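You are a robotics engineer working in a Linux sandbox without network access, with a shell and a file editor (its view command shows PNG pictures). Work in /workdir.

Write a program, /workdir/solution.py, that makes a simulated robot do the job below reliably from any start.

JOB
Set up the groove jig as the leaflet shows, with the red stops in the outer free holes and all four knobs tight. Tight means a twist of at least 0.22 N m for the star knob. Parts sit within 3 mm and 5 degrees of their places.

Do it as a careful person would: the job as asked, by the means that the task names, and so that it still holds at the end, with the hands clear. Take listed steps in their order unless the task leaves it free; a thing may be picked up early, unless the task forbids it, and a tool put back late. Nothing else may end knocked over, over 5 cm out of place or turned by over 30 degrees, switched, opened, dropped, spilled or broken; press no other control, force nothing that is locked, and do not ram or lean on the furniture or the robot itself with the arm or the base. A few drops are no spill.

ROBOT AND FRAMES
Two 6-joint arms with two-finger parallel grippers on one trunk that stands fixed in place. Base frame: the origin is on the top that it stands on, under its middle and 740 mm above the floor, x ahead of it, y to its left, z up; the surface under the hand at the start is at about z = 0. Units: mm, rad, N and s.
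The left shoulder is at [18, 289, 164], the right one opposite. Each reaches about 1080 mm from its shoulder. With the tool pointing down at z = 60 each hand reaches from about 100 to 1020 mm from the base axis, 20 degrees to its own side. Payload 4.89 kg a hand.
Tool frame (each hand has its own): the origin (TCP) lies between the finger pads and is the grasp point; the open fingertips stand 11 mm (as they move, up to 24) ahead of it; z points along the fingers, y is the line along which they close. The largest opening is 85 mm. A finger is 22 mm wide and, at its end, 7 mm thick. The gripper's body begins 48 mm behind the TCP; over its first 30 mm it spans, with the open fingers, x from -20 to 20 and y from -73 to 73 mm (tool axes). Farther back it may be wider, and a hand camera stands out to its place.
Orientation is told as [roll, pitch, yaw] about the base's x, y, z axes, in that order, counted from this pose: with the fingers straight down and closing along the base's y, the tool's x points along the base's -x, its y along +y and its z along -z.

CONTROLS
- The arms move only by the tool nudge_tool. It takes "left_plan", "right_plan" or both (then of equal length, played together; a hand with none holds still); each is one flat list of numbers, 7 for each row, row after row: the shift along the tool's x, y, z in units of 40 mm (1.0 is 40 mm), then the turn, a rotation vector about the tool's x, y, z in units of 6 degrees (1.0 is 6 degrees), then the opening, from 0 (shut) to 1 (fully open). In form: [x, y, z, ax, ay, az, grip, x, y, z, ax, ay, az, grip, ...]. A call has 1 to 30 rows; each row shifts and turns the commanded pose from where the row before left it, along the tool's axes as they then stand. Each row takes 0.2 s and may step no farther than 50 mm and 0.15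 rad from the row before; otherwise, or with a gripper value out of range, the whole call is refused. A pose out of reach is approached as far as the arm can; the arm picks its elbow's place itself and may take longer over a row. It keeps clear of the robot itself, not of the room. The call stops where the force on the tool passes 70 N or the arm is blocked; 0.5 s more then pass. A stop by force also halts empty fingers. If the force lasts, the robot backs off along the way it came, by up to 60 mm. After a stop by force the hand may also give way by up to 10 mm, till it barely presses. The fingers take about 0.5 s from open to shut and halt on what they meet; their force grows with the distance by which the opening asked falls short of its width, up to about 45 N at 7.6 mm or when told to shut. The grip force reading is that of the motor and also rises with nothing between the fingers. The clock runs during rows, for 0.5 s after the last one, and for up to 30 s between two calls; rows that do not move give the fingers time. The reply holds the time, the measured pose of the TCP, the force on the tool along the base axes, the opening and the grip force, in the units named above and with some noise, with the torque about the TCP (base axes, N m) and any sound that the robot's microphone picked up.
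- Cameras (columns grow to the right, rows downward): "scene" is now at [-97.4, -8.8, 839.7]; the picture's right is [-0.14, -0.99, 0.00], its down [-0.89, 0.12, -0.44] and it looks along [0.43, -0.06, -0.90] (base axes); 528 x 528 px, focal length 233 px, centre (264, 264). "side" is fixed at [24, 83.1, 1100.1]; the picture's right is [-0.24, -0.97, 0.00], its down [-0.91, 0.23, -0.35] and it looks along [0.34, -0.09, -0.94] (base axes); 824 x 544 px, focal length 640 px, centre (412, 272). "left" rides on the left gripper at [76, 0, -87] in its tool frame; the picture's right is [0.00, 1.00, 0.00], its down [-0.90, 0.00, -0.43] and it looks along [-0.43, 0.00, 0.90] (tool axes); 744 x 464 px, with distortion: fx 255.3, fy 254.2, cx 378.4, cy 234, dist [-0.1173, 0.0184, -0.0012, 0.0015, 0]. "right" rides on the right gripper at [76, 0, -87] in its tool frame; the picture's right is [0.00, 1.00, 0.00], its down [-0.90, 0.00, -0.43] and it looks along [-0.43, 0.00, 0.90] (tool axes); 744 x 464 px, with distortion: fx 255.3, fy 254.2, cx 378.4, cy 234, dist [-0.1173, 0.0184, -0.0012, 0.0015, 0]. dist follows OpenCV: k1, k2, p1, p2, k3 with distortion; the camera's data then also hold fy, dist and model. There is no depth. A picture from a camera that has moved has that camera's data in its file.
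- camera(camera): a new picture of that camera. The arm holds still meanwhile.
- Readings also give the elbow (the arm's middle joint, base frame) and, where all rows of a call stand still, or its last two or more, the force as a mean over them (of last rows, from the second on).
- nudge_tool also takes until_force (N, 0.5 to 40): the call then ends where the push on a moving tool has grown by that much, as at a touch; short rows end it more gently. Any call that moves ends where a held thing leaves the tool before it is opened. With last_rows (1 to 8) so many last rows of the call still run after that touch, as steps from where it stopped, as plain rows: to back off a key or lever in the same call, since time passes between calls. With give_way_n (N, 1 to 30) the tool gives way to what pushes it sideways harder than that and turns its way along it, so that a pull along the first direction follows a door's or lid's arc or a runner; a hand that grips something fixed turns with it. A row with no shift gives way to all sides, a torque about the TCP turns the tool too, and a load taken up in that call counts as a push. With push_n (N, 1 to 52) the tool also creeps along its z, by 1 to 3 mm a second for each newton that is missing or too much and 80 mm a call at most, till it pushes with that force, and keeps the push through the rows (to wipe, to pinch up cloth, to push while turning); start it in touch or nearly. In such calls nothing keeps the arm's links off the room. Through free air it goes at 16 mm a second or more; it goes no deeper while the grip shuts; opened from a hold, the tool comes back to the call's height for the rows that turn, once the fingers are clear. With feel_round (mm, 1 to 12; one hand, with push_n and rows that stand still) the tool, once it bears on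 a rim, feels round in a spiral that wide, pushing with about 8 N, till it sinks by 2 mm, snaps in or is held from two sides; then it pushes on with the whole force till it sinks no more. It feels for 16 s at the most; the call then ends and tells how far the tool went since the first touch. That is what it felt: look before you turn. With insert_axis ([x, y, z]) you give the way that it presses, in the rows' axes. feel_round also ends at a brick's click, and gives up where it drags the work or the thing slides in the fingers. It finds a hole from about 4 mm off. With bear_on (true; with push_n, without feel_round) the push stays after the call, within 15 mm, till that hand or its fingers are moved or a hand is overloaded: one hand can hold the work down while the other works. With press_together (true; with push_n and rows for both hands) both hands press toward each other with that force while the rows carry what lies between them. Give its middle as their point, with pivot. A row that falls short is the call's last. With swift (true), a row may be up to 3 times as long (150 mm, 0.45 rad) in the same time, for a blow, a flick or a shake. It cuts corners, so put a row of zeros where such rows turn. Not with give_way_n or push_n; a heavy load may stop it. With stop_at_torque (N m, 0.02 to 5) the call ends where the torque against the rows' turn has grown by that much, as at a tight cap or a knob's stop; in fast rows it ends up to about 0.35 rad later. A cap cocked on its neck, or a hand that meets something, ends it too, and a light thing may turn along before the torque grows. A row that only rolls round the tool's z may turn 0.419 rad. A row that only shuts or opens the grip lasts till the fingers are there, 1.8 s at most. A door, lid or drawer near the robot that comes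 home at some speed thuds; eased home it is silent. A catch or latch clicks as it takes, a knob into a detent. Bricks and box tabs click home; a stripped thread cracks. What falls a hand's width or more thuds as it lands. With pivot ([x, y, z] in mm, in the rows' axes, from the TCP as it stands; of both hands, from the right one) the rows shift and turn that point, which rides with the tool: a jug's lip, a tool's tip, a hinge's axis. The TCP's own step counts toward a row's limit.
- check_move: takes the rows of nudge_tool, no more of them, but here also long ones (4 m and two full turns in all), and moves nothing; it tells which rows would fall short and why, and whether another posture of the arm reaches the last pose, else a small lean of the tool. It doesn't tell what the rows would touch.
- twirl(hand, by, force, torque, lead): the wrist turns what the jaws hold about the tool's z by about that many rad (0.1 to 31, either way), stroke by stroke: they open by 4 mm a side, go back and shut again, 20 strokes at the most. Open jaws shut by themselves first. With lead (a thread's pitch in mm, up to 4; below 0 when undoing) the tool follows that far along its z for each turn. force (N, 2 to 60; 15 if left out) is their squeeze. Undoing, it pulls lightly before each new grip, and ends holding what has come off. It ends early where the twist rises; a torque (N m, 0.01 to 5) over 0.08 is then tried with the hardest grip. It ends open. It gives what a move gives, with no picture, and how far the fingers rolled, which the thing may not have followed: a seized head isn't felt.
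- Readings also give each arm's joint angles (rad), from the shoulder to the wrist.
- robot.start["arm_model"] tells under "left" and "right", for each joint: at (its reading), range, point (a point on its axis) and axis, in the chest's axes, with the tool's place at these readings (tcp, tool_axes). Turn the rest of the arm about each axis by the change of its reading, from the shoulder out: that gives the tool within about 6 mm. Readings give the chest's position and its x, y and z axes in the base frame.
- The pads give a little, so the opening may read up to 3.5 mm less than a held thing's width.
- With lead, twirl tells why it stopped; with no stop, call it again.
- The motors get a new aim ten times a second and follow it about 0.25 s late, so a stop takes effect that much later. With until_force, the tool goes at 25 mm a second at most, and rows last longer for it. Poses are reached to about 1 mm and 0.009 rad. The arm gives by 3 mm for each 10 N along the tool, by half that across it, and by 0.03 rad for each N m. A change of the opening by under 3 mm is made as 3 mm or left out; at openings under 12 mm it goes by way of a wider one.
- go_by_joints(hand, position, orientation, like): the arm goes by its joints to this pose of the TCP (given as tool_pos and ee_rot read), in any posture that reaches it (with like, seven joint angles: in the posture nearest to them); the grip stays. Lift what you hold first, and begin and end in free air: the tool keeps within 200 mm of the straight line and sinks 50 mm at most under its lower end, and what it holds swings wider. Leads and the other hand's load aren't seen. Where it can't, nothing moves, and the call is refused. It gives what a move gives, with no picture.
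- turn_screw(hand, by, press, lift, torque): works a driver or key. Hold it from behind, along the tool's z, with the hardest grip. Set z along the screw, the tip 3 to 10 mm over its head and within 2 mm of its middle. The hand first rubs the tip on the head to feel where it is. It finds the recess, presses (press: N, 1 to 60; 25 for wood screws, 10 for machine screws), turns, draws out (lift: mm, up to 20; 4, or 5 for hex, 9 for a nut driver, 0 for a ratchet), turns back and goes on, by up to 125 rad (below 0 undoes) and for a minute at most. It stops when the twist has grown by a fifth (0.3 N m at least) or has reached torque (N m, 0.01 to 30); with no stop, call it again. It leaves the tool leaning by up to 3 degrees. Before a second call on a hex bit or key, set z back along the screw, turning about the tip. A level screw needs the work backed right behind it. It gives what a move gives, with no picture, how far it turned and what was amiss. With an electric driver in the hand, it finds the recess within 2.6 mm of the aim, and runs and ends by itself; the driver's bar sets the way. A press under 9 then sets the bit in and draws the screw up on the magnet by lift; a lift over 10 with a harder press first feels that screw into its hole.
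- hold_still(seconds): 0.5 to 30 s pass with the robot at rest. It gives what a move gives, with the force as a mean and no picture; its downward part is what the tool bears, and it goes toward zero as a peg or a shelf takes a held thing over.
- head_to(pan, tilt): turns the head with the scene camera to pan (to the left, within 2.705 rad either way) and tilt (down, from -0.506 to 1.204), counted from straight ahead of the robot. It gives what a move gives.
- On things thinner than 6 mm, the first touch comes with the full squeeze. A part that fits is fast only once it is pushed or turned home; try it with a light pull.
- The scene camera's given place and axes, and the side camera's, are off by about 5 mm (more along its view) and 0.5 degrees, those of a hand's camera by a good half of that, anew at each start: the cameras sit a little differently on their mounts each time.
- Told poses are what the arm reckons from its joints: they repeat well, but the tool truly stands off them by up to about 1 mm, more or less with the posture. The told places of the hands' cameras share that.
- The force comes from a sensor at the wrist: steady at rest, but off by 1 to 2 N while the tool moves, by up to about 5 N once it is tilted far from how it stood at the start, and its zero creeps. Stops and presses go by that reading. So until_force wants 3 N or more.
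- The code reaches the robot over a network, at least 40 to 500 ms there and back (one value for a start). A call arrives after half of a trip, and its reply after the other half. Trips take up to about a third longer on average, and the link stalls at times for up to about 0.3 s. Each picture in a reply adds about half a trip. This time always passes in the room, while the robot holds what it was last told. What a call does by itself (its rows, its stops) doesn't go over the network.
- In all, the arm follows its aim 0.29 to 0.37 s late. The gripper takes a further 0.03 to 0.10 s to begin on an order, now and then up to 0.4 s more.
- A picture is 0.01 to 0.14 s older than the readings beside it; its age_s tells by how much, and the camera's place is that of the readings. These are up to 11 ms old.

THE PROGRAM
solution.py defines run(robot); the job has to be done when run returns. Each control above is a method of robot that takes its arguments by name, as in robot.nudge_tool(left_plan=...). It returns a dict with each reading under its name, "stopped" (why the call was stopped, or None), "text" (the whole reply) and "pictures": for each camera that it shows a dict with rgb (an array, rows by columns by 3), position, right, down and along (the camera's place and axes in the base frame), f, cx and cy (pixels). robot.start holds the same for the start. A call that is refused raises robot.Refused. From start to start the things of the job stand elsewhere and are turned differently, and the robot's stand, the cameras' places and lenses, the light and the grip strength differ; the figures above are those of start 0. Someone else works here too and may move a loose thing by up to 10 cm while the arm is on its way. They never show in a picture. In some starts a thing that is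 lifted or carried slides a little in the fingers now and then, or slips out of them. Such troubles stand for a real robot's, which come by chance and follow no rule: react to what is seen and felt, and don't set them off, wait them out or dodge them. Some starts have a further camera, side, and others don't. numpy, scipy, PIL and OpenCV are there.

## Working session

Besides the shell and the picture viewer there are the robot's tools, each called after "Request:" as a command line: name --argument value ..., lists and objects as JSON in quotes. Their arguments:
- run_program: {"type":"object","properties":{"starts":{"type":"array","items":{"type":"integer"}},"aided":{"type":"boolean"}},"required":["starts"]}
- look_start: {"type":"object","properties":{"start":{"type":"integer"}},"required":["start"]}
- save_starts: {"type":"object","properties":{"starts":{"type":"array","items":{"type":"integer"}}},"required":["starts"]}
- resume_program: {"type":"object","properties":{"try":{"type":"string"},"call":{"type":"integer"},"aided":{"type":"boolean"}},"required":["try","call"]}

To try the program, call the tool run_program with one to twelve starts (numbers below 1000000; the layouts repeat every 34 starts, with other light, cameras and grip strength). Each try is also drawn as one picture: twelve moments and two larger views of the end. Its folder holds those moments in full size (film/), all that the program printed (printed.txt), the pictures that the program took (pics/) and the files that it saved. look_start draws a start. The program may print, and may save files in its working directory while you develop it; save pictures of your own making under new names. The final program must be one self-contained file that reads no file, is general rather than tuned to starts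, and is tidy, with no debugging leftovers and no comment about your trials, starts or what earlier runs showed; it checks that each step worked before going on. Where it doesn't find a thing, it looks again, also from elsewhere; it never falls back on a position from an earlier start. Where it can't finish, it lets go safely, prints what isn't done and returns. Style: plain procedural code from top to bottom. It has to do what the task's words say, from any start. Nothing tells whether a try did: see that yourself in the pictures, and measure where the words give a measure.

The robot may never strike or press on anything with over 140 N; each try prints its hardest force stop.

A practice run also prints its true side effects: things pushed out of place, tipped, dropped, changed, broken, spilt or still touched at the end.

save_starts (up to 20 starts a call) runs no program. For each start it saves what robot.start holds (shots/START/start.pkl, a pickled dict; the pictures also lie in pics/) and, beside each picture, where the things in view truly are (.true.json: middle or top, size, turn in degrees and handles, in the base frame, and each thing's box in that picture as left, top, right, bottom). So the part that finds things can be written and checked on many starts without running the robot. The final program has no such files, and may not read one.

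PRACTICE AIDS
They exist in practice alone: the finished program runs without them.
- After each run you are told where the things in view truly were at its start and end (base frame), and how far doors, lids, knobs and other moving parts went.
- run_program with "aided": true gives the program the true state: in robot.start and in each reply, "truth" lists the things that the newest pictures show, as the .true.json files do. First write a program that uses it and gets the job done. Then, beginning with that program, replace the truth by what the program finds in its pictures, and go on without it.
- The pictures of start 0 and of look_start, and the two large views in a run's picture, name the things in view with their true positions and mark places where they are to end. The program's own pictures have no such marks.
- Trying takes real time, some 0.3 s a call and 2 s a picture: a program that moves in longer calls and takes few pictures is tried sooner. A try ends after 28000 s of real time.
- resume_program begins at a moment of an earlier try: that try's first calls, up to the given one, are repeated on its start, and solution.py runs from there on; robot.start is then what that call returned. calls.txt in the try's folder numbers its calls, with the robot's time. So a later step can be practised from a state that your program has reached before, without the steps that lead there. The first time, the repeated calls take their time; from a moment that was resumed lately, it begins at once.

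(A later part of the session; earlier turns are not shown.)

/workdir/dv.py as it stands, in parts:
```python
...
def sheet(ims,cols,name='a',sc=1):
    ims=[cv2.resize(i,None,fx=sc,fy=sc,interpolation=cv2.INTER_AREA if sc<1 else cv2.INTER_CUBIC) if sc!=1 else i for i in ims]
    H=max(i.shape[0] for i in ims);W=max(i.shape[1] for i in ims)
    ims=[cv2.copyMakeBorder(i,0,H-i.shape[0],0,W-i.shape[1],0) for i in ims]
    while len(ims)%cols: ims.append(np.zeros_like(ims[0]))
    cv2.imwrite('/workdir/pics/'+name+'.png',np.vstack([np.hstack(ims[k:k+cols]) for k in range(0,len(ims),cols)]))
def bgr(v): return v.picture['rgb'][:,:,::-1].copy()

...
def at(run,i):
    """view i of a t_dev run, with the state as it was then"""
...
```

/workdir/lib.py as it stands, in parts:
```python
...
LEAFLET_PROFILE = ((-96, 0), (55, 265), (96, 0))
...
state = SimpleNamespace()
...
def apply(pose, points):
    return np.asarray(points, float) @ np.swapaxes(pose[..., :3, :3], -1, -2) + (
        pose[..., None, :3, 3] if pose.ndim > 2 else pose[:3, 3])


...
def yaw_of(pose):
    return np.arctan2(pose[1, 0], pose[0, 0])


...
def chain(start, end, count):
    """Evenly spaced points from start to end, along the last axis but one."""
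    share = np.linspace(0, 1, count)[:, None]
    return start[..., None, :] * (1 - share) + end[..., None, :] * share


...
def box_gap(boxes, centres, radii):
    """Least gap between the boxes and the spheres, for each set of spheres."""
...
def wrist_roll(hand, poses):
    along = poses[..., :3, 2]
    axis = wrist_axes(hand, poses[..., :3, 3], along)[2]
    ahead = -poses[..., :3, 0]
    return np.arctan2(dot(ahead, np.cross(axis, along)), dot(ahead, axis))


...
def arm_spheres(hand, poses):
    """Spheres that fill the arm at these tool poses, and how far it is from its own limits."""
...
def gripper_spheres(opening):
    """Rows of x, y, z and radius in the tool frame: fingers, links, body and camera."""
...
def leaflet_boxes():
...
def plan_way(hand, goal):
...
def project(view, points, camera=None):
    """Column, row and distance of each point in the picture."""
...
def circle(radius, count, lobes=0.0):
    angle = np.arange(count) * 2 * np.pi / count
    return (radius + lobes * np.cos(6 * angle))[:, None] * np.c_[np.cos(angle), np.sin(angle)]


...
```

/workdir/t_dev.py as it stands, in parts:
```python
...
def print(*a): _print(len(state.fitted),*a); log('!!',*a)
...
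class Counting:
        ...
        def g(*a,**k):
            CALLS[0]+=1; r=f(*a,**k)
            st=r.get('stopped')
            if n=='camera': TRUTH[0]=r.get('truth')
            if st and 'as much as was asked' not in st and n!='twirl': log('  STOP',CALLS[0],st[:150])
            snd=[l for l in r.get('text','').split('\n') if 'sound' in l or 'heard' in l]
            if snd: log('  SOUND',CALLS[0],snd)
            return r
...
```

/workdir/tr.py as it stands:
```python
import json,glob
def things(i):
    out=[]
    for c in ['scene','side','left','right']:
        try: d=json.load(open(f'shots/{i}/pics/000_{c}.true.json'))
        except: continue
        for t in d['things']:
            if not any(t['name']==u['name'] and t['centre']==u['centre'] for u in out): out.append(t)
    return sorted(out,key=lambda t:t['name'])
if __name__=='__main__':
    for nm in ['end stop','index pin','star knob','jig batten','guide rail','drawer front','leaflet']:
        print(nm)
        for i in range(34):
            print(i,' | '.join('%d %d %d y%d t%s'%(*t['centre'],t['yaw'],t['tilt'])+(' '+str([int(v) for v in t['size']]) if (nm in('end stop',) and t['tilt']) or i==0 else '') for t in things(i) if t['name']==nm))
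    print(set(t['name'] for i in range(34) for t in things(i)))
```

View /workdir/pics/a.png

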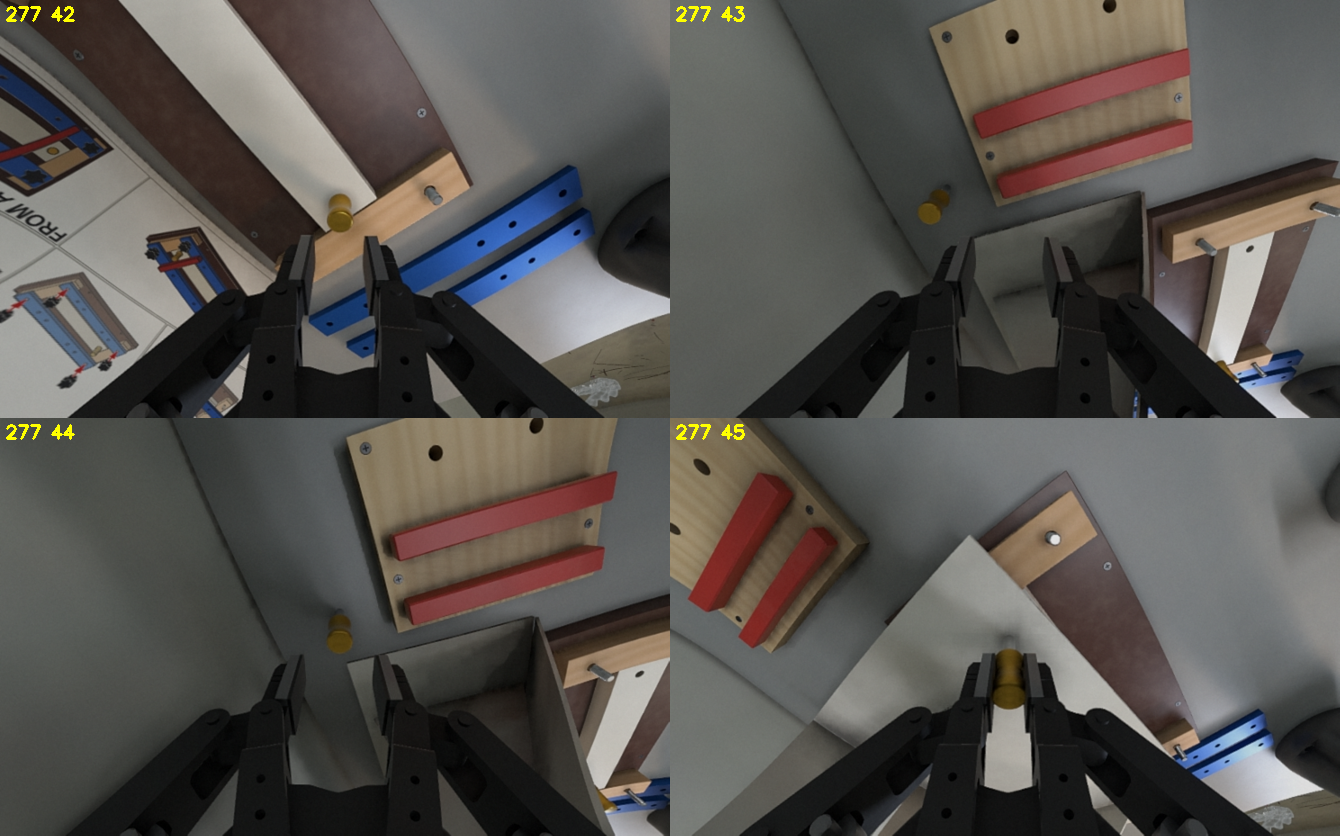

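```bash
cd /workdir; cat > d1.py <<'E'
from dv import *
np.set_printoptions(suppress=True,linewidth=170)
R='023*277'
V={i:at(R,i) for i in (42,43,44,45)}
v=at(R,44); print('leaflet',state.leaflet[:2,3].round(1),np.degrees(yaw_of(state.leaflet)).round(1))
names=['base']*2+['col']*3+['sh']*4+['upper']*12+['elbow']*4+['fore']*11+['w1']*5+['w2']*4+['w3']*5
def rep(T,op=38):
    c,r,_=arm_spheres('right',T[None]); g=box_gap(leaflet_boxes(),c[0][:,None],r[:,None]); k=g.argmin()
    s=gripper_spheres(op); g2=box_gap(leaflet_boxes(),apply(T,s[:,:3])[:,None],s[:,3:])
    return '%s roll %.2f arm %s %.0f at %s | tool %.0f %s'%(T[:3,3].round(),wrist_roll('right',T),names[k],g[k],c[0,k].round(),g2.min(),s[g2.argmin()].round())
for i in V: print(i,rep(V[i].tool))
lib.short_rows=lambda h,p: []
for a,b,i in ((42,44,42),(44,45,45)):
    at(R,i); state.aim['right']=V[a].tool; state.grip['right']=38 if i==42 else 0
    if i==45: state.loose=[t for t in state.loose]
    P=plan_way('right',V[b].tool)
    for T in P: print('   ',rep(T))
    print()
ims=[]
for i in (43,44):
    v=at(R,i); im=bgr(v)
    for y in (-210,210):
        pts=np.vstack([chain(np.array([a[0],y,a[1]],float),np.array([b[0],y,b[1]],float),30) for a,b in zip(LEAFLET_PROFILE,LEAFLET_PROFILE[1:]+LEAFLET_PROFILE[:1])])
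        for u in project(v,apply(state.leaflet,pts)): cv2.circle(im,(int(np.clip(u[0],-9,999)),int(np.clip(u[1],-9,999))),2,(0,255,0),-1)
    ims.append(im)
sheet(ims,2)
E
python3 d1.py
```

```text
leaflet [571.1  25.5] 2.7
42 [347. 142. 119.] roll 0.04 arm w3 187 at [346. 140. 249.] | tool 132 [ -8. -23.  19.   4.]
43 [ 571. -222.  124.] roll 1.12 arm w3 22 at [ 571. -222.  254.] | tool 14 [   0.    0. -100.   38.]
44 [ 628. -241.  109.] roll 1.17 arm w3 17 at [ 628. -241.  239.] | tool 21 [   0.    0. -130.   38.]
45 [347. -92. 124.] roll 0.38 arm w3 199 at [347. -93. 254.] | tool 144 [ -8. -23.  19.   4.]
    [347. 141. 144.] roll 0.04 arm w3 200 at [346. 139. 273.] | tool 144 [ -8. -23.  19.   4.]
    [347. 106. 145.] roll 0.07 arm w3 202 at [346. 104. 275.] | tool 146 [ -8. -23.  19.   4.]
    [347.  71. 147.] roll 0.10 arm w3 204 at [346.  69. 277.] | tool 148 [ -8. -23.  19.   4.]
    [347.  36. 148.] roll 0.14 arm w3 206 at [347.  34. 278.] | tool 150 [ -8. -23.  19.   4.]
    [347.   0. 150.] roll 0.17 arm w3 208 at [347.  -1. 280.] | tool 153 [ -8. -23.  19.   4.]
    [348. -35. 151.] roll 0.21 arm w3 210 at [347. -36. 281.] | tool 155 [ -8. -23.  19.   4.]
    [348. -70. 153.] roll 0.24 arm w3 212 at [347. -71. 283.] | tool 157 [ -8. -23.  19.   4.]
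    [ 348. -105.  154.] roll 0.27 arm w3 214 at [ 347. -106.  284.] | tool 160 [ -8. -23.  19.   4.]
    [ 348. -140.  156.] roll 0.31 arm w3 216 at [ 348. -141.  286.] | tool 163 [ -8. -23.  19.   4.]
    [ 348. -176.  157.] roll 0.34 arm w3 218 at [ 348. -176.  287.] | tool 165 [ -8. -23.  19.   4.]
    [ 348. -211.  159.] roll 0.38 arm w3 221 at [ 348. -211.  289.] | tool 171 [ -8. -23.  19.   4.]
    [ 348. -246.  161.] roll 0.41 arm w3 227 at [ 348. -246.  291.] | tool 184 [ -8. -23.  19.   4.]
    [ 348. -281.  162.] roll 0.44 arm w3 238 at [ 348. -281.  292.] | tool 200 [-8. 23. 19.  4.]
    [ 383. -276.  157.] roll 0.54 arm w3 205 at [ 383. -276.  287.] | tool 170 [-8. 23. 19.  4.]
    [ 418. -271.  153.] roll 0.63 arm w3 173 at [ 418. -271.  283.] | tool 140 [ -8. -23.  19.   4.]
    [ 453. -266.  148.] roll 0.72 arm w3 142 at [ 453. -266.  278.] | tool 112 [-8. 23. 19.  4.]
    [ 488. -261.  143.] roll 0.81 arm w3 111 at [ 488. -261.  273.] | tool 84 [-8. 23. 19.  4.]
    [ 523. -256.  139.] roll 0.90 arm w3 81 at [ 523. -256.  269.] | tool 60 [-8. 23. 19.  4.]
    [ 558. -251.  134.] roll 0.99 arm w3 53 at [ 558. -251.  264.] | tool 44 [-10.  27. -17.   8.]
    [ 593. -246.  129.] roll 1.08 arm w3 30 at [ 593. -246.  259.] | tool 28 [   0.    0. -100.   38.]
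    [ 628. -241.  125.] roll 1.17 arm w3 17 at [ 628. -241.  255.] | tool 21 [   0.    0. -130.   38.]
    [ 628. -241.  109.] roll 1.17 arm w3 17 at [ 628. -241.  239.] | tool 21 [   0.    0. -130.   38.]

    [ 628. -241.  115.] roll 1.17 arm w3 17 at [ 628. -241.  245.] | tool 21 [   0.    0. -130.   38.]
    [ 596. -255.  123.] roll 1.12 arm w3 36 at [ 596. -255.  253.] | tool 35 [   0.    0. -100.   38.]
    [ 564. -269.  131.] roll 1.06 arm w3 63 at [ 564. -269.  261.] | tool 58 [-10.  27. -17.   8.]
    [ 532. -283.  139.] roll 1.01 arm w3 93 at [ 532. -283.  269.] | tool 81 [-8. 23. 19.  4.]
    [ 500. -296.  147.] roll 0.96 arm w3 126 at [ 500. -297.  277.] | tool 106 [-8. 23. 19.  4.]
    [ 468. -310.  156.] roll 0.90 arm w3 158 at [ 468. -310.  286.] | tool 134 [-8. 23. 19.  4.]
    [ 436. -324.  164.] roll 0.85 arm w3 192 at [ 436. -324.  294.] | tool 164 [-8. 23. 19.  4.]
    [ 404. -338.  172.] roll 0.79 arm w3 226 at [ 404. -338.  302.] | tool 195 [-8. 23. 19.  4.]
    [ 397. -307.  167.] roll 0.74 arm w3 213 at [ 397. -307.  297.] | tool 181 [-8. 23. 19.  4.]
    [ 390. -276.  162.] roll 0.69 arm w3 203 at [ 390. -277.  292.] | tool 165 [ -8. -23.  19.   4.]
    [ 382. -246.  157.] roll 0.64 arm w3 196 at [ 382. -246.  287.] | tool 151 [ -8. -23.  19.   4.]
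    [ 375. -215.  152.] roll 0.59 arm w3 194 at [ 375. -215.  282.] | tool 143 [ -8. -23.  19.   4.]
    [ 368. -184.  147.] roll 0.54 arm w3 195 at [ 368. -185.  277.] | tool 141 [ -8. -23.  19.   4.]
    [ 361. -153.  142.] roll 0.48 arm w3 198 at [ 361. -154.  272.] | tool 144 [ -8. -23.  19.   4.]
    [ 354. -123.  137.] roll 0.43 arm w3 200 at [ 354. -123.  267.] | tool 146 [ -8. -23.  19.   4.]
    [347. -92. 132.] roll 0.38 arm w3 203 at [347. -93. 262.] | tool 148 [ -8. -23.  19.   4.]
    [347. -92. 124.] roll 0.38 arm w3 199 at [347. -93. 254.] | tool 144 [ -8. -23.  19.   4.]
```

```bash
cd /workdir && ls && cat mk.sh && wc -l src/* && cat src/a_head.py src/b_geom.py
```

```text
__pycache__
base.py
d1.py
d2.py
d3.py
dv.py
ed.py
ev_held.py
ev_pick.py
ev_survey.py
geo.py
hl.py
hv.py
kin.py
leafmap.py
lg.py
lib.py
mk.sh
mkset.py
mont.py
mv.py
old
pics
plates.json
rails.py
resume.txt
runs
shots
sim.py
solution.py
src
start0
t_dev.py
t_drop.py
t_grp.py
tp.py
tr.py
truth.json
v.py
#!/bin/bash
cd /workdir; cat src/*.py > lib.py; cat lib.py $@ > solution.py; python3 -m py_compile solution.py
    82 src/a_head.py
   290 src/b_geom.py
   205 src/c_move.py
   149 src/d_cam.py
   159 src/e_fit.py
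   335 src/f_find.py
    94 src/g_survey.py
   298 src/h_grasp.py
   379 src/i_handle.py
   156 src/j_job.py
  2147 total
"""Set up the groove jig: battens, drawer front, index pins, guide rails, star knobs, end stops.

Lengths are in mm and angles in rad. A pose is a 4 x 4 matrix in the robot's base frame.
A part's frame has its origin in the middle of its underside, x along it and z up.
"""
from dataclasses import dataclass
from itertools import product
from types import SimpleNamespace

import cv2
import numpy as np
from scipy.ndimage import map_coordinates
from scipy.optimize import least_squares
from scipy.spatial.transform import Rotation

# The parts: length, width and height, and where their holes lie along them.
SIZE = {"plate": (200, 360, 18), "batten": (180, 36, 19), "front": (262, 52, 18),
        "rail": (340, 38, 10), "stop": (156, 18, 16), "pin": (18, 18, 58),
        "knob": (35, 32, 24), "holder": (176, 147, 22), "leaflet": (420, 305, 1)}
HOLES = {"batten": (-62, 62), "front": (-117, 117), "rail": (-150, -92, -55, 55, 92, 150),
         "stop": ()}
HOLE_RADIUS = 4.3
LEAST_SHARE = {"batten": 0.6, "front": 0.62, "pin": 0.4, "rail": 0.55, "knob": 0.55, "stop": 0.45}
NEEDED = {"batten": 2, "front": 1, "pin": 2, "rail": 2, "knob": 4, "stop": 2}
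PEG_LENGTH, PEG_PITCH = 9, 62
PIN_SHAFT, PIN_SHAFT_WIDTH, PIN_HEAD = 28, 8, 43
KNOB_HUB, KNOB_HUB_RADIUS = 13, 11
KNOB_KEEL = 1.16  # how far a knob leans when it lies on its hub and two lobes
PIN_HEAD_PROFILE = ((9, 28), (9, 31.5), (7.4, 36), (7.2, 39), (7.2, 42), (7.3, 45), (7.8, 48), (8.8, 52), (8.8, 56), (7.5, 58))

# The jig and its bench, in the frame of the base plate (x away from the robot, y to its left).
STUDS = ((62, 150), (-62, 150), (62, -150), (-62, -150))
STUD_TOP = 57
PIN_HOLES = ((0, 117), (0, -117))
BACK_WALL, SIDE_WALL, BENCH_LEFT, BENCH_FRONT = 354, -620, 620, -446
HOLDER_AT, LEAFLET_AT = (150, -312), (237, 0)
LEAFLET_PROFILE = ((-96, 0), (55, 265), (96, 0))
LEAFLET_WIDTH = 420

# Handling: the fingers' gap a side (with a cost) and how far above its place a part is lined up.
PICK_GAPS, RELEASE_GAP, PICK_RISE = ((10, 0.0), (5, 0.3)), 4, 55
DRAG_LENGTHS = (30, 55, 85, 130, 190, 260)
ENTRY = {"batten": 39, "front": 19, "pin": 28, "rail": 20, "knob": 10, "stop": 9}
HOVER = {kind: height + 7 for kind, height in ENTRY.items()}
NEARER = (0, 0, 2.5, -2.5, 5, -5)
STEP_PATIENCE = 2000  # s
THREAD_PITCH, KNOB_TORQUE = 1.25, 0.38

# The robot.
HANDS = ("left", "right")
SIDE = {"left": -1, "right": 1}
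UPPER_ARM, FOREARM, WRIST_OFFSET, WRIST_LINK, WRIST_TO_TCP = 425, 392, 134, 100, 242
MAX_ROLL, MAX_OPENING = 2.9, 85
CAMERA_AT = np.array([76.0, 0.0, -87.0])
UP = np.array([0.0, 0.0, 1.0])
# Spheres (x, y, z, radius in the tool frame) that the controller keeps clear of the robot's links.
TOOL_GUARD = np.array([(0, 0, -242, 95), (0, 0, -190, 95), (0, 0, -142, 92), (0, 0, -105, 78), (0, 0, -70, 78),
                       (0, 45, -65, 52), (0, -45, -65, 52), (0, 30, 10, 27), (0, -30, 10, 27), (*CAMERA_AT, 42)])

state = SimpleNamespace()


@dataclass(eq=False)
class Thing:
    """A part, with the share of its edges that were seen and, when held, its pose in the tool's frame."""
    kind: str
    pose: np.ndarray
    share: float = 1.0
    in_hand: np.ndarray = None
    width: float = 0.0


class Setback(Exception):
    """An attempt at a step went wrong; the step can be tried again."""


class Misfit(Setback):
    """A part did not go to its place on the jig."""


class Failure(Exception):
    """A step can't be done."""


# ---------------------------------------------------------------- geometry

def shift(x=0.0, y=0.0, z=0.0):
    pose = np.eye(4)
    pose[:3, 3] = x, y, z
    return pose


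def turn(x=0.0, y=0.0, z=0.0):
    pose = np.eye(4)
    pose[:3, :3] = Rotation.from_rotvec([x, y, z]).as_matrix()
    return pose


def flat_pose(x, y, z, yaw):
    return shift(x, y, z) @ turn(z=yaw)


def tool_pose(position, yaw, lean=0.0):
    """Fingers down, turned by yaw, then leaned about the line along which they close."""
    return flat_pose(*position, yaw) @ turn(y=np.pi + lean)


def apply(pose, points):
    return np.asarray(points, float) @ np.swapaxes(pose[..., :3, :3], -1, -2) + (
        pose[..., None, :3, 3] if pose.ndim > 2 else pose[:3, 3])


def inverse(pose):
    return np.linalg.inv(pose)


def unit(vector):
    return vector / np.linalg.norm(vector, axis=-1, keepdims=True)


def dot(a, b):
    return (a * b).sum(-1)


def yaw_of(pose):
    return np.arctan2(pose[1, 0], pose[0, 0])


def distance(a, b):
    return np.linalg.norm(a[:3, 3] - b[:3, 3])


def angle_between(a, b):
    return Rotation.from_matrix(a[:3, :3].T @ b[:3, :3]).magnitude()


def chain(start, end, count):
    """Evenly spaced points from start to end, along the last axis but one."""
    share = np.linspace(0, 1, count)[:, None]
    return start[..., None, :] * (1 - share) + end[..., None, :] * share


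def box(pose, low, high):
    low, high = np.array(low, float), np.array(high, float)
    return pose @ shift(*(low + high) / 2), (high - low) / 2


def part_box(kind, pose):
    length, width, height = SIZE[kind]
    return box(pose, (-length / 2, -width / 2, 0), (length / 2, width / 2, height))


def thing_box(kind, pose, margin=0.0):
    """The box round a part; round a pin, round its head."""
    length, width, height = SIZE[kind]
    return box(pose, (-length / 2 - margin, -width / 2 - margin, PIN_SHAFT * (kind == "pin") - margin),
               (length / 2 + margin, width / 2 + margin, height + margin))


def middle(kind, pose):
    return pose[..., :3, 3] + pose[..., :3, 2] * SIZE[kind][2] / 2


def box_gap(boxes, centres, radii):
    """Least gap between the boxes and the spheres, for each set of spheres."""
    gap = np.full(centres.shape[:-2], np.inf)
    for pose, half in boxes:
        beyond = np.abs((centres - pose[:3, 3]) @ pose[:3, :3]) - half
        outside = np.linalg.norm(np.maximum(beyond, 0), axis=-1)
        gap = np.minimum(gap, (outside + np.minimum(beyond.max(-1), 0) - radii).min(-1))
    return gap


def point_gaps(a, b):
    squares = dot(a, a)[..., :, None] + dot(b, b)[..., None, :] - 2 * a @ np.swapaxes(b, -1, -2)
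    return np.sqrt(np.maximum(squares, 0))


# ---------------------------------------------------------------- the robot's shape

def wrist_axes(hand, position, along):
    """The arm's forward and sideways directions and the axis of its middle wrist joint."""
    reach = (position - WRIST_TO_TCP * along - state.shoulder[hand])[..., :2]
    radius = np.maximum(np.linalg.norm(reach, axis=-1), WRIST_OFFSET)
    heading = np.arctan2(reach[..., 1], reach[..., 0]) - SIDE[hand] * np.arcsin(WRIST_OFFSET / radius)
    forward = np.stack([np.cos(heading), np.sin(heading), 0 * heading], -1)
    left = np.cross(UP, forward)
    return forward, SIDE[hand] * left, unit(np.cross(along, left))


def wrist_roll(hand, poses):
    along = poses[..., :3, 2]
    axis = wrist_axes(hand, poses[..., :3, 3], along)[2]
    ahead = -poses[..., :3, 0]
    return np.arctan2(dot(ahead, np.cross(axis, along)), dot(ahead, axis))


def pose_with_roll(hand, position, along, roll):
    axis = wrist_axes(hand, position, along)[2]
    x = -(np.cos(roll)[..., None] * axis + np.sin(roll)[..., None] * np.cross(axis, along))
    poses = np.tile(np.eye(4), position.shape[:-1] + (1, 1))
    poses[..., :3, :] = np.stack([x, np.cross(along, x), along, position], -1)
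    return poses


def arm_spheres(hand, poses):
    """Spheres that fill the arm at these tool poses, and how far it is from its own limits."""
    position, along = poses[:, :3, 3], poses[:, :3, 2]
    forward, inward, axis = wrist_axes(hand, position, along)
    shoulder = np.broadcast_to(state.shoulder[hand], position.shape)
    wrist3 = position - WRIST_TO_TCP * along
    wrist2 = wrist3 - WRIST_LINK * axis
    wrist1 = wrist2 - (WRIST_OFFSET - 7) * inward
    out, rise = dot(wrist1 - shoulder, forward), (wrist1 - shoulder)[:, 2]
    span = np.hypot(out, rise)
    lift = np.arctan2(rise, out) + np.arccos(np.clip(
        (UPPER_ARM ** 2 + span ** 2 - FOREARM ** 2) / (2 * UPPER_ARM * span), -1, 1))
    elbow = shoulder + UPPER_ARM * (np.cos(lift)[:, None] * forward + np.sin(lift)[:, None] * UP)
    # Each link: its spheres, their radius, and the room that the controller keeps round it.
    links = [(chain(shoulder * [1, 1, 0], shoulder - 100 * UP, 2), 75, 75),
             (chain(shoulder - 70 * UP, shoulder + 15 * UP, 3), 62, 66),
             (chain(shoulder, shoulder + 150 * inward, 4), 62, 68),
             (chain(shoulder + 138 * inward, elbow + 138 * inward, 12), 52, 75),
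             (chain(elbow + 150 * inward, elbow + 15 * inward, 4), 62, 62),
             (chain(elbow + 7 * inward, wrist1, 11), 42, 45),
             (chain(wrist1 - 20 * inward, wrist2, 5), 43, None),
             (chain(wrist2 - 20 * axis, wrist3, 4), 43, None),
             (chain(wrist3 - 20 * along, position - 130 * along, 5), 42, None)]
    guards = apply(poses, TOOL_GUARD[:, :3])
    slack = [span - 162, UPPER_ARM + FOREARM - 25 - span, 200 * (MAX_ROLL - np.abs(wrist_roll(hand, poses))),
             200 * (0.9 - np.abs(dot(along, inward))), 200 * (forward[:, 0] + 0.8)]
    slack += [(point_gaps(centres, guards) - TOOL_GUARD[:, 3]).min((1, 2)) - room for centres, _, room in links if room]
    return (np.concatenate([link[0] for link in links], 1),
            np.concatenate([np.full(link[0].shape[1], float(link[1])) for link in links]),
            np.min(slack, 0))


def fingertip(opening):
    """How far the fingertips stand ahead of the TCP."""
    return 11 + 57 * (np.cos(np.arcsin(opening / 114 - 0.105)) - 0.766)


def gripper_spheres(opening):
    """Rows of x, y, z and radius in the tool frame: fingers, links, body and camera."""
    tip, half = fingertip(opening), opening / 2
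    spheres = [(0, 0, -100, 38), (0, 0, -130, 38), (0, 0, -68, 20), (55, 0, -122, 14)]
    spheres += [(x, y, -54, 7) for x in (-9, 9) for y in (-11, 0, 11)]
    for side in (-1, 1):
        spheres += [(x, side * (half + 3.7), tip - back, 3.7)
                    for x in (-7.5, 0, 7.5) for back in (3.7, 11, 18, 26, 33)]
        spheres += [(x, side * (half + 10), tip - back, 3.7) for x in (-4, 4) for back in (11.5, 18, 25, 32)]
        knuckle, root = np.array([half + 25, tip - 51]), np.array([half + 8, tip - 40])
        joints = np.vstack([chain(root, knuckle, 3), chain(root, np.array([13, -77]), 4)[1:],
                            chain(knuckle, np.array([56 + opening / 14, -63 - opening / 3.5]), 4)[1:]])
        spheres += [(x, side * y, z, 8) for y, z in joints for x in (-10, 0, 10)]
        spheres.append((0, side * 24, -68, 20))
    return np.array(spheres + [(81, 0, -99, 29)], float)


def part_spheres(kind):
    """Rows of x, y, z and radius that fill a part, in its own frame."""
    length, width, height = SIZE[kind]
    if kind == "pin":
        return np.array([(0, 0, z, 4) for z in (4, 12, 20)] + [(0, 0, z, 9) for z in (37, 49)], float)
    radius = min(width, height) / 2
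    spheres = [(x, y, radius, radius)
               for x in np.linspace(radius - length / 2, length / 2 - radius, int(length / 16) + 1)
               for y in {radius - width / 2, width / 2 - radius}]
    if kind == "stop":
        spheres += [(x, 0, 4 - PEG_LENGTH, 4) for x in (-PEG_PITCH, PEG_PITCH)]
    return np.array(spheres, float)


def clearance(thing, boxes):
    spheres = part_spheres(thing.kind)
    return box_gap(boxes, apply(thing.pose, spheres[:, :3]), spheres[:, 3])


def load_spheres(kind, in_hand):
    spheres = part_spheres(kind)
    return np.c_[apply(in_hand, spheres[:, :3]), spheres[:, 3]]


def body_spheres(hand, pose):
    """The whole arm and its gripper, with the tool at that pose."""
    centres, radii, _ = arm_spheres(hand, pose[None])
    gripper = gripper_spheres(measured_opening(hand))
    return np.vstack([centres[0], apply(pose, gripper[:, :3])]), np.r_[radii, gripper[:, 3]]


# ---------------------------------------------------------------- the room's shape

def leaflet_boxes():
    if state.leaflet is None:
        return [box(np.eye(4), (440, -400, 0), (800, 350, 270))]
    boxes = []
    for (x0, z0), (x1, z1) in zip(LEAFLET_PROFILE, LEAFLET_PROFILE[1:]):
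        panel = state.leaflet @ shift(x0, 0, z0) @ turn(y=-np.arctan2(z1 - z0, x1 - x0))
        boxes.append(box(panel, (0, -LEAFLET_WIDTH / 2, -6), (np.hypot(x1 - x0, z1 - z0), LEAFLET_WIDTH / 2, 1)))
    return boxes


def room_boxes():
    """What no link may touch: the head's pole, the leaflet and the walls (taken as near until the jig is found)."""
    boxes = [box(np.eye(4), (-150, -55, 0), (70, 55, 110)),
             box(np.eye(4), (-220, -50, 0), (-10, 50, 950))] + leaflet_boxes()
    frame = shift(340, 90) if state.plate is None else state.plate
    return boxes + [box(frame, (BACK_WALL, -2000, 0), (2000, 2000, 2000)),
                    box(frame, (-2000, -2000, 0), (2000, SIDE_WALL, 2000))]


def holder_pose():
    return state.plate @ shift(*HOLDER_AT)


def support_boxes():
    """The level tops on which a loose part may lie."""
    return [part_box("plate", state.plate), part_box("holder", holder_pose())] + [
        part_box(thing.kind, thing.pose) for thing in state.fitted if thing.kind in HOLES]


def bench_boxes(skip=None):
    """The bench and what stands on it, but for one thing."""
    boxes = [box(np.eye(4), (-2000, -2000, -500), (2000, 2000, 0))]
    if state.plate is not None:
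        boxes += [part_box("plate", state.plate), part_box("holder", holder_pose())]
        boxes += [box(state.plate, (x - 4, y - 4, 0), (x + 4, y + 4, STUD_TOP)) for x, y in STUDS]
    return boxes + [part_box(thing.kind, thing.pose) for thing in state.loose + state.fitted if thing is not skip]


def other(hand):
    return HANDS[hand == "left"]


def guard_spheres(hand, poses):
    centres, radii, _ = arm_spheres(hand, poses)
    return np.concatenate([centres, apply(poses, TOOL_GUARD[:, :3])], 1), np.r_[radii + 20, TOOL_GUARD[:, 3]]


def arms_gaps(hand, poses, other_poses):
    """For each pose of the other arm and each of this one: the gap between the two arms' guards."""
    centres, radii = guard_spheres(hand, poses)
    others, _ = guard_spheres(other(hand), other_poses)
    return np.array([(point_gaps(centres, rest) - radii[:, None] - radii).min((1, 2)) for rest in others])


def arm_room(hand, poses, other_poses=None):
    """The gap that the arm's links keep to the room, and its slack to the controller's limits.

    The other arm counts where poses are given for it; it may take the best of them.
    """
    centres, radii, slack = arm_spheres(hand, poses)
    moving = radii < 75
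    gap = box_gap(room_boxes(), centres[:, moving], radii[moving])
    if (low := centres[:, -25:, 2].min(1) < 160).any():
        gap[low] = np.minimum(gap[low], box_gap(bench_boxes(), centres[low, -25:], radii[-25:] + 15))
    if other_poses is not None:
        slack = np.minimum(slack, arms_gaps(hand, poses, other_poses).max(0))
    return gap, slack


def at_ease(hand, poses, other_poses=None):
    gap, slack = arm_room(hand, poses, other_poses)
    return (gap > 12) & (slack > 5)


def tool_room(poses, spheres, boxes):
    """Gap that spheres riding on the tool keep to the boxes."""
    centres = apply(poses, spheres[:, :3])
    low, high = centres.min((0, 1)), centres.max((0, 1))
    near = [b for b in boxes if box_gap([b], (low + high)[None] / 2, np.linalg.norm(high - low) / 2) < 70]
    return np.minimum(box_gap(near, centres, spheres[:, 3]), 30)
```

```bash
cd /workdir && cat src/c_move.py src/d_cam.py
```

```text
# ---------------------------------------------------------------- moving

def measured_pose(hand):
    pose = shift(*state.reply[hand + "_tool_pos"])
    pose[:3, :3] = Rotation.from_euler("xyz", state.reply[hand + "_ee_rot"]).as_matrix()
    return pose @ turn(y=np.pi)


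def measured_opening(hand):
    return float(np.clip(state.reply[hand + "_opening"], 0, MAX_OPENING))


def straight(start, end, step=40.0, angle=0.12):
    """Poses on the straight way from start (left out) to end."""
    spin = Rotation.from_matrix(start[:3, :3].T @ end[:3, :3]).as_rotvec()
    count = int(np.ceil(max(distance(start, end) / step, np.linalg.norm(spin) / angle, 1)))
    share = np.arange(1, count + 1)[:, None] / count
    poses = np.tile(np.eye(4), (count, 1, 1))
    poses[:, :3, :3] = start[:3, :3] @ Rotation.from_rotvec(share * spin).as_matrix()
    poses[:, :3, 3] = start[:3, 3] + share * (end[:3, 3] - start[:3, 3])
    return poses


def rows_for(hand, poses):
    rows, before = [], state.aim[hand]
    for pose in poses:
        step = inverse(before) @ pose
        spin = Rotation.from_matrix(step[:3, :3]).as_rotvec()
        rows += [*step[:3, 3] / 40, *spin / np.radians(6), state.grip[hand] / MAX_OPENING]
        before = pose
    return [float(value) for value in rows]


def follow(hand, poses, **options):
    """Run the tool through the poses. Returns why it was stopped, or None."""
    for first in range(0, len(poses), 30):
        batch = poses[first:first + 30]
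        state.reply = state.robot.nudge_tool(**{hand + "_plan": rows_for(hand, batch)}, **options)
        reached = measured_pose(hand)
        if state.reply["stopped"] or distance(reached, batch[-1]) > 15:
            state.aim[hand] = reached
            return state.reply["stopped"] or "fell short"
        state.aim[hand] = batch[-1]
    return None


def retrack(hand):
    """In free air the commanded pose is the measured one, but for the arm's small play."""
    reached = measured_pose(hand)
    if distance(reached, state.aim[hand]) > 1.0:
        state.aim[hand] = shift(*(reached[:3, 3] - state.aim[hand][:3, 3])) @ state.aim[hand]
    if angle_between(reached, state.aim[hand]) > 0.009:
        state.aim[hand] = state.aim[hand].copy()
        state.aim[hand][:3, :3] = reached[:3, :3]


def move_straight(hand, pose, step=25.0, **options):
    return follow(hand, straight(state.aim[hand], pose, step, step / 250), **options)


def set_grip(hand, opening):
    state.grip[hand] = float(np.clip(opening, 0, MAX_OPENING))
    follow(hand, [state.aim[hand]] * 2)
    return measured_opening(hand)


def sweep(hand, start, end):
    """Poses from start (left out) to end, turning the wrist the way that its joint allows."""
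    ends = np.array([start, end])
    rolls = wrist_roll(hand, ends)
    count = int(max(distance(start, end) / 36, (abs(rolls[1] - rolls[0]) + np.linalg.norm(
        end[:3, 2] - start[:3, 2])) / 0.12)) + 1
    while True:
        poses = pose_with_roll(hand, chain(start[:3, 3], end[:3, 3], count + 1),
                               unit(chain(start[:3, 2], end[:3, 2], count + 1)),
                               np.linspace(*rolls, count + 1))
        spins = Rotation.from_matrix(np.swapaxes(poses[:-1, :3, :3], 1, 2) @ poses[1:, :3, :3])
        if spins.magnitude().max() < 0.135 or count > 90:
            return poses[1:]
        count += 1 + count // 6


def riding_spheres(hand):
    spheres = gripper_spheres(max(measured_opening(hand), state.grip[hand]))
    held = state.held[hand]
    return spheres if held is None else np.vstack([spheres, load_spheres(held.kind, held.in_hand)])


def free_way(hand, poses, start, goal, margin=14.0):
    """Whether the poses are clear; near its ends a way may be as tight as they are."""
    ends = np.array([start, goal])
    away = np.linalg.norm(poses[:, None, :3, 3] - ends[:, :3, 3], axis=-1)
    spheres, boxes = riding_spheres(hand), room_boxes() + bench_boxes()
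    if offered := state.held[other(hand)]:
        boxes.append(part_box(offered.kind, measured_pose(other(hand)) @ offered.in_hand))
    if state.held[hand] is not None:
        load = load_spheres(state.held[hand].kind, state.held[hand].in_hand)
        centres, radii, _ = arm_spheres(hand, poses)
        if (point_gaps(centres, apply(poses, load[:, :3])) - radii[:, None] - load[:, 3]).min() < 8:
            return False
    poses = np.concatenate([ends, poses])
    gap, slack = arm_room(hand, poses, measured_pose(other(hand))[None])
    room = tool_room(poses, spheres, boxes)
    return min(gap[1], room[1]) > 0 and all(
        (gaps[2:] >= np.minimum(wanted, (gaps[:2] - 2 + 0.1 * away).min(1))).all()
        for gaps, wanted in ((gap, 10), (slack, 0), (room, margin)))


def candidate_ways(hand, start, goal):
    """Lists of poses to pass through: first the plain ways, then random detours."""
    def raised(pose, height, backwards=0.0):
        return shift(z=max(height - pose[2, 3], 0)) @ pose @ shift(z=-backwards)

    yield []
    for height in (130, 170, 230, 300, 370):
        yield [raised(start, height), raised(goal, height)]
    for _ in range(300):
        height = state.random.uniform(120, 380)
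        heading = SIDE[hand] * state.random.uniform(-0.6, 1.3)
        place = state.shoulder[hand] * [1, 1, 0] + height * UP + state.random.uniform(290, 480) * np.array(
            [np.cos(heading), np.sin(heading), 0])
        roll = np.clip(wrist_roll(hand, np.array([start, goal])) @ state.random.dirichlet([0.5, 0.5])
                       + state.random.normal(0, 0.4), -MAX_ROLL, MAX_ROLL)
        ends = [raised(pose, state.random.uniform(0, height), state.random.uniform(0, 60)) for pose in (start, goal)]
        yield [ends[0], pose_with_roll(hand, place, -UP, np.array(roll)), ends[1]]


def short_rows(hand, poses):
    """Which of the poses the controller says that it would not reach."""
    try:
        reply = state.robot.check_move(**{hand + "_plan": rows_for(hand, poses)})
    except state.robot.Refused:
        return list(range(len(poses)))
    rows = reply["text"].partition("fall short:")[2].partition("(")[0]
    return [int(word) - 1 for word in rows.replace(",", " ").split() if word.isdigit()]


def thinned(poses, count):
    return poses[::-1][::len(poses) // count + 1][::-1]


def can_reach(hand, tool):
    """Whether the controller lets the hand go down to this pose from above it."""
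    above = shift(z=PICK_RISE) @ tool
    outside = above @ shift(z=-80)
    poses = np.concatenate([thinned(sweep(hand, state.aim[hand], outside), 22), straight(outside, above),
                            straight(above, tool, 20)])
    return max(short_rows(hand, poses), default=0) < len(poses) - 4


def plan_way(hand, goal):
    start, refusals = state.aim[hand], 0
    for stops in candidate_ways(hand, start, goal):
        corners = [start] + stops + [goal]
        legs = [sweep(hand, a, b) for a, b in zip(corners, corners[1:])
                if b is goal or distance(a, b) > 1 or angle_between(a, b) > 0.01]
        poses = np.concatenate(legs)
        if max(map(len, legs)) < 90 and free_way(hand, poses, start, goal):
            if not short_rows(hand, thinned(poses, 30)):
                return poses
            refusals += 1
            if refusals > 5:
                break
    return None


def rest_poses(hand):
    """Poses in which the arm waits, clear of the jig."""
    spots = ((380, 470, 300), (380, 330, 300), (360, 330, 520), (480, 330, 560), (300, 620, 300), (330, 440, 480))
    poses = np.array([tool_pose((x, -SIDE[hand] * y, z), yaw) for yaw in (0, -SIDE[hand] * 0.8) for x, y, z in spots])
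    return poses[at_ease(hand, poses)]


def make_room(hand, busy):
    """Take this arm out of the way of the other one, which is to pass through those poses."""
    gap = arms_gaps(other(hand), busy, state.aim[hand][None]).min()
    if gap > 50 or state.held[hand] is not None:
        return
    rests = rest_poses(hand)
    gaps = arms_gaps(other(hand), busy, rests)
    merit = np.minimum(gaps.min(1), 100) + 3 * np.minimum(gaps[:, 0], 10)
    for index in np.argsort(-merit, kind="stable")[:3]:
        if distance(rests[index], state.aim[hand]) < 10 or go_to(hand, rests[index]):
            return


def go_to(hand, goal):
    retrack(hand)
    poses = plan_way(hand, goal)
    if poses is None or (why := follow(hand, poses)):
        log('  NO WAY', hand, goal[:3, 3].round(), poses is not None and why)
        return False
    retrack(hand)
    if distance(state.aim[hand], goal) > 2 or angle_between(state.aim[hand], goal) > 0.015:
        move_straight(hand, goal)
        retrack(hand)
    return distance(state.aim[hand], goal) < 4 and angle_between(state.aim[hand], goal) < 0.04


def travel(hand, goal):
    """Go to the goal through free air. Returns whether the tool got there."""
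    make_room(other(hand), sweep(hand, state.aim[hand], goal)[::-3])
    return go_to(hand, goal)


# ---------------------------------------------------------------- pictures

def pixel_rays(picture, pixels):
    matrix = np.array([[picture["f"], 0, picture["cx"]], [0, picture["fy"], picture["cy"]], [0, 0, 1]])
    flat = cv2.undistortPointsIter(np.asarray(pixels, float).reshape(-1, 1, 2), matrix,
                                   np.asarray(picture["dist"], float), None, None, (3, 40, 1e-8))[:, 0]
    return unit(np.c_[flat, np.ones(len(flat))])


def camera_pose(view):
    return view.told @ state.mount[view.hand]


def project(view, points, camera=None):
    """Column, row and distance of each point in the picture."""
    picture = view.picture
    local = apply(inverse(camera_pose(view) if camera is None else camera), points)
    depth = np.maximum(local[..., 2], 1e-3)
    x, y = np.clip(local[..., 0] / depth, -4, 4), np.clip(local[..., 1] / depth, -4, 4)
    k1, k2, p1, p2 = picture["dist"][:4]
    r2 = x * x + y * y
    scale = 1 + r2 * (k1 + k2 * r2)
    return np.stack([(x * scale + 2 * p1 * x * y + p2 * (r2 + 2 * x * x)) * picture["f"] + picture["cx"],
                     (y * scale + p1 * (r2 + 2 * y * y) + 2 * p2 * x * y) * picture["fy"] + picture["cy"],
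                     np.linalg.norm(local, axis=-1)], -1)


def sphere_depth(origin, rays, centres, radii):
    """Distance along each ray to the first sphere that it meets."""
    offsets = centres - origin
    keep = np.linalg.norm(offsets, axis=1) > radii
    along = rays @ offsets[keep].T
    inside = radii[keep] ** 2 - dot(offsets, offsets)[keep] + along ** 2
    return np.where((inside > 0) & (along > 0), along - np.sqrt(np.abs(inside)), np.inf).min(1)


def box_depth(origin, rays, boxes):
    """Distance along each ray to the first box that it meets."""
    depth = np.full(len(rays), np.inf)
    for pose, half in boxes:
        start, way = apply(inverse(pose), origin), rays @ pose[:3, :3] + 1e-9
        faces = np.sort([(-half - start) / way, (half - start) / way], axis=0)
        enter, leave = faces[0].max(1), faces[1].min(1)
        depth = np.where((enter < leave) & (enter > 0), np.minimum(depth, enter), depth)
    return depth


def make_view(hand, picture):
    """A picture with its camera's pose and a coarse map of where the robot blocks the view."""
    told = shift(*picture["position"])
    told[:3, :3] = Rotation.from_matrix(np.c_[picture["right"], picture["down"], picture["along"]]).as_matrix()
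    view = SimpleNamespace(hand=hand, picture=picture, told=told, tool=measured_pose(hand), likeness={})
    height, width = picture["rgb"].shape[:2]
    grid = np.mgrid[2:height:4, 2:width:4][::-1].transpose(1, 2, 0)
    view.rays = pixel_rays(picture, grid)
    camera = camera_pose(view)
    own, own_radii = body_spheres(hand, view.tool)
    rest, rest_radii = body_spheres(other(hand), measured_pose(other(hand)))
    own_radii = own_radii + np.where(own_radii > 40, 10, 1.5)
    centres, radii = np.vstack([own, rest]), np.r_[own_radii, rest_radii + 12]
    view.depth = np.array([sphere_depth(camera[:3, 3], row @ camera[:3, :3].T, centres, radii)
                           for row in view.rays.reshape(*grid.shape[:2], 3)])
    view.smooth = cv2.GaussianBlur(picture["rgb"].astype(np.float32), (0, 0), 0.6)
    view.log = np.log(view.smooth + 6)
    view.bench = bench_colour(view)
    return view


def take_view(hand):
    return make_view(hand, state.robot.camera(camera=hand)["pictures"][hand])


def in_sight(view, spots):
    """Whether projected points lie in the picture with no part of the robot before them."""
    height, width = view.log.shape[:2]
    u, v = spots[..., 0], spots[..., 1]
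    inside = (u > 2) & (u < width - 3) & (v > 2) & (v < height - 3)
    row, column = np.clip(v / 4, 0, view.depth.shape[0] - 1), np.clip(u / 4, 0, view.depth.shape[1] - 1)
    return inside & (view.depth[row.astype(int), column.astype(int)] > spots[..., 2])


def viewing_poses(hand, target, height):
    """Tool poses from which the hand's camera sees the target well, the best first."""
    poses, costs = [], []
    for yaw, lean, slant in product(np.arange(-np.pi, np.pi, np.pi / 6), (0, -0.3, 0.3, 0.6), (0.2, 0.45)):
        pose = tool_pose((0, 0, 0), yaw, lean)
        sight = pose[:3, :3] @ [-np.sin(slant), 0, np.cos(slant)]
        pose[:3, 3] = target - sight * height / -sight[2] - pose[:3, :3] @ CAMERA_AT
        poses.append(pose)
        costs.append(0.5 * abs(lean) + 2 * np.arccos(-sight[2]) ** 2 + 0.2 * slant)
    poses = np.array(poses)
    costs += 0.1 * np.abs(wrist_roll(hand, poses) - wrist_roll(hand, state.aim[hand]))
    clear = at_ease(hand, poses, rest_poses(other(hand))) & (
        tool_room(poses, riding_spheres(hand), room_boxes() + bench_boxes()) > 15)
    centres, radii, _ = arm_spheres(hand, poses)
    around = target + 0.2 * height * np.array([(0, 0, 0), (1, 0, 0), (-1, 0, 0), (0, 1, 0), (0, -1, 0)])
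    for index in np.flatnonzero(clear):
        eye = apply(poses[index], CAMERA_AT)
        rays, reach = unit(around - eye), np.linalg.norm(around - eye, axis=1)
        depth = np.minimum(sphere_depth(eye, rays, centres[index, 2:], radii[2:]), box_depth(eye, rays, room_boxes()))
        costs[index] += (depth < reach - 10) @ [3, 0.3, 0.3, 0.3, 0.3]
    return [poses[index] for index in np.argsort(costs) if clear[index]]


def go_over(hand, target, height):
    """Bring the hand's camera about that far above the target. Returns whether it got there."""
    return any(travel(hand, pose) for pose in viewing_poses(hand, np.asarray(target, float), height)[:4])


def two_views(hand):
    """A picture from a little to the side, where there is room, and one from here: together they give depth."""
    here, views = state.aim[hand], []
    for x, y in ((0, 60), (0, -60), (-50, 0), (50, 0)):
        poses = straight(here, shift(z=15) @ here @ shift(x, y), 25)
        room = tool_room(poses, riding_spheres(hand), room_boxes() + bench_boxes())
        if min(room.min(), arm_room(hand, poses)[0].min()) > 10 and not short_rows(hand, poses):
            follow(hand, poses)
            views.append(take_view(hand))
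            move_straight(hand, here)
            break
    return views + [take_view(hand)]


def plan_map(view, frame, low, high, cell):
    """The picture laid onto the x-y plane of a frame: log colours, what is in sight, and the points."""
    x, y = np.meshgrid(np.arange(low[0], high[0], cell), np.arange(low[1], high[1], cell), indexing="ij")
    points = apply(frame, np.stack([x, y, 0 * x], -1))
    spots = project(view, points)
    maps = spots.astype(np.float32)
    return cv2.remap(view.log, maps[..., 0], maps[..., 1], cv2.INTER_LINEAR), in_sight(view, spots), points


def bench_colour(view):
    """The bench is grey: where it is bare, it gives the camera's colour cast and the picture's exposure."""
    colours, seen, points = plan_map(view, np.eye(4), (60, -700), (700, 650), 6)
    eye = camera_pose(view)[:3, 3]
    rays = points[seen] - eye
    bare = np.linalg.norm(rays, axis=1) < np.minimum(2.2 * eye[2] + 100, box_depth(eye, unit(rays), bench_boxes()[1:]))
    colours, earlier = colours[seen][bare], state.bench_colours[view.hand]
    bench = np.median(earlier, axis=0) if earlier else np.full(3, np.log(128))
    for leeway in (0.08, 0.06) if earlier else (0.28, 0.15, 0.08):
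        tint = colours - bench
        grey = np.abs(tint - tint[:, 1:2]).max(1) < leeway
        if grey.sum() > 40:
            bench = np.median(colours[grey], axis=0)
    earlier.append(bench)
    return bench
```

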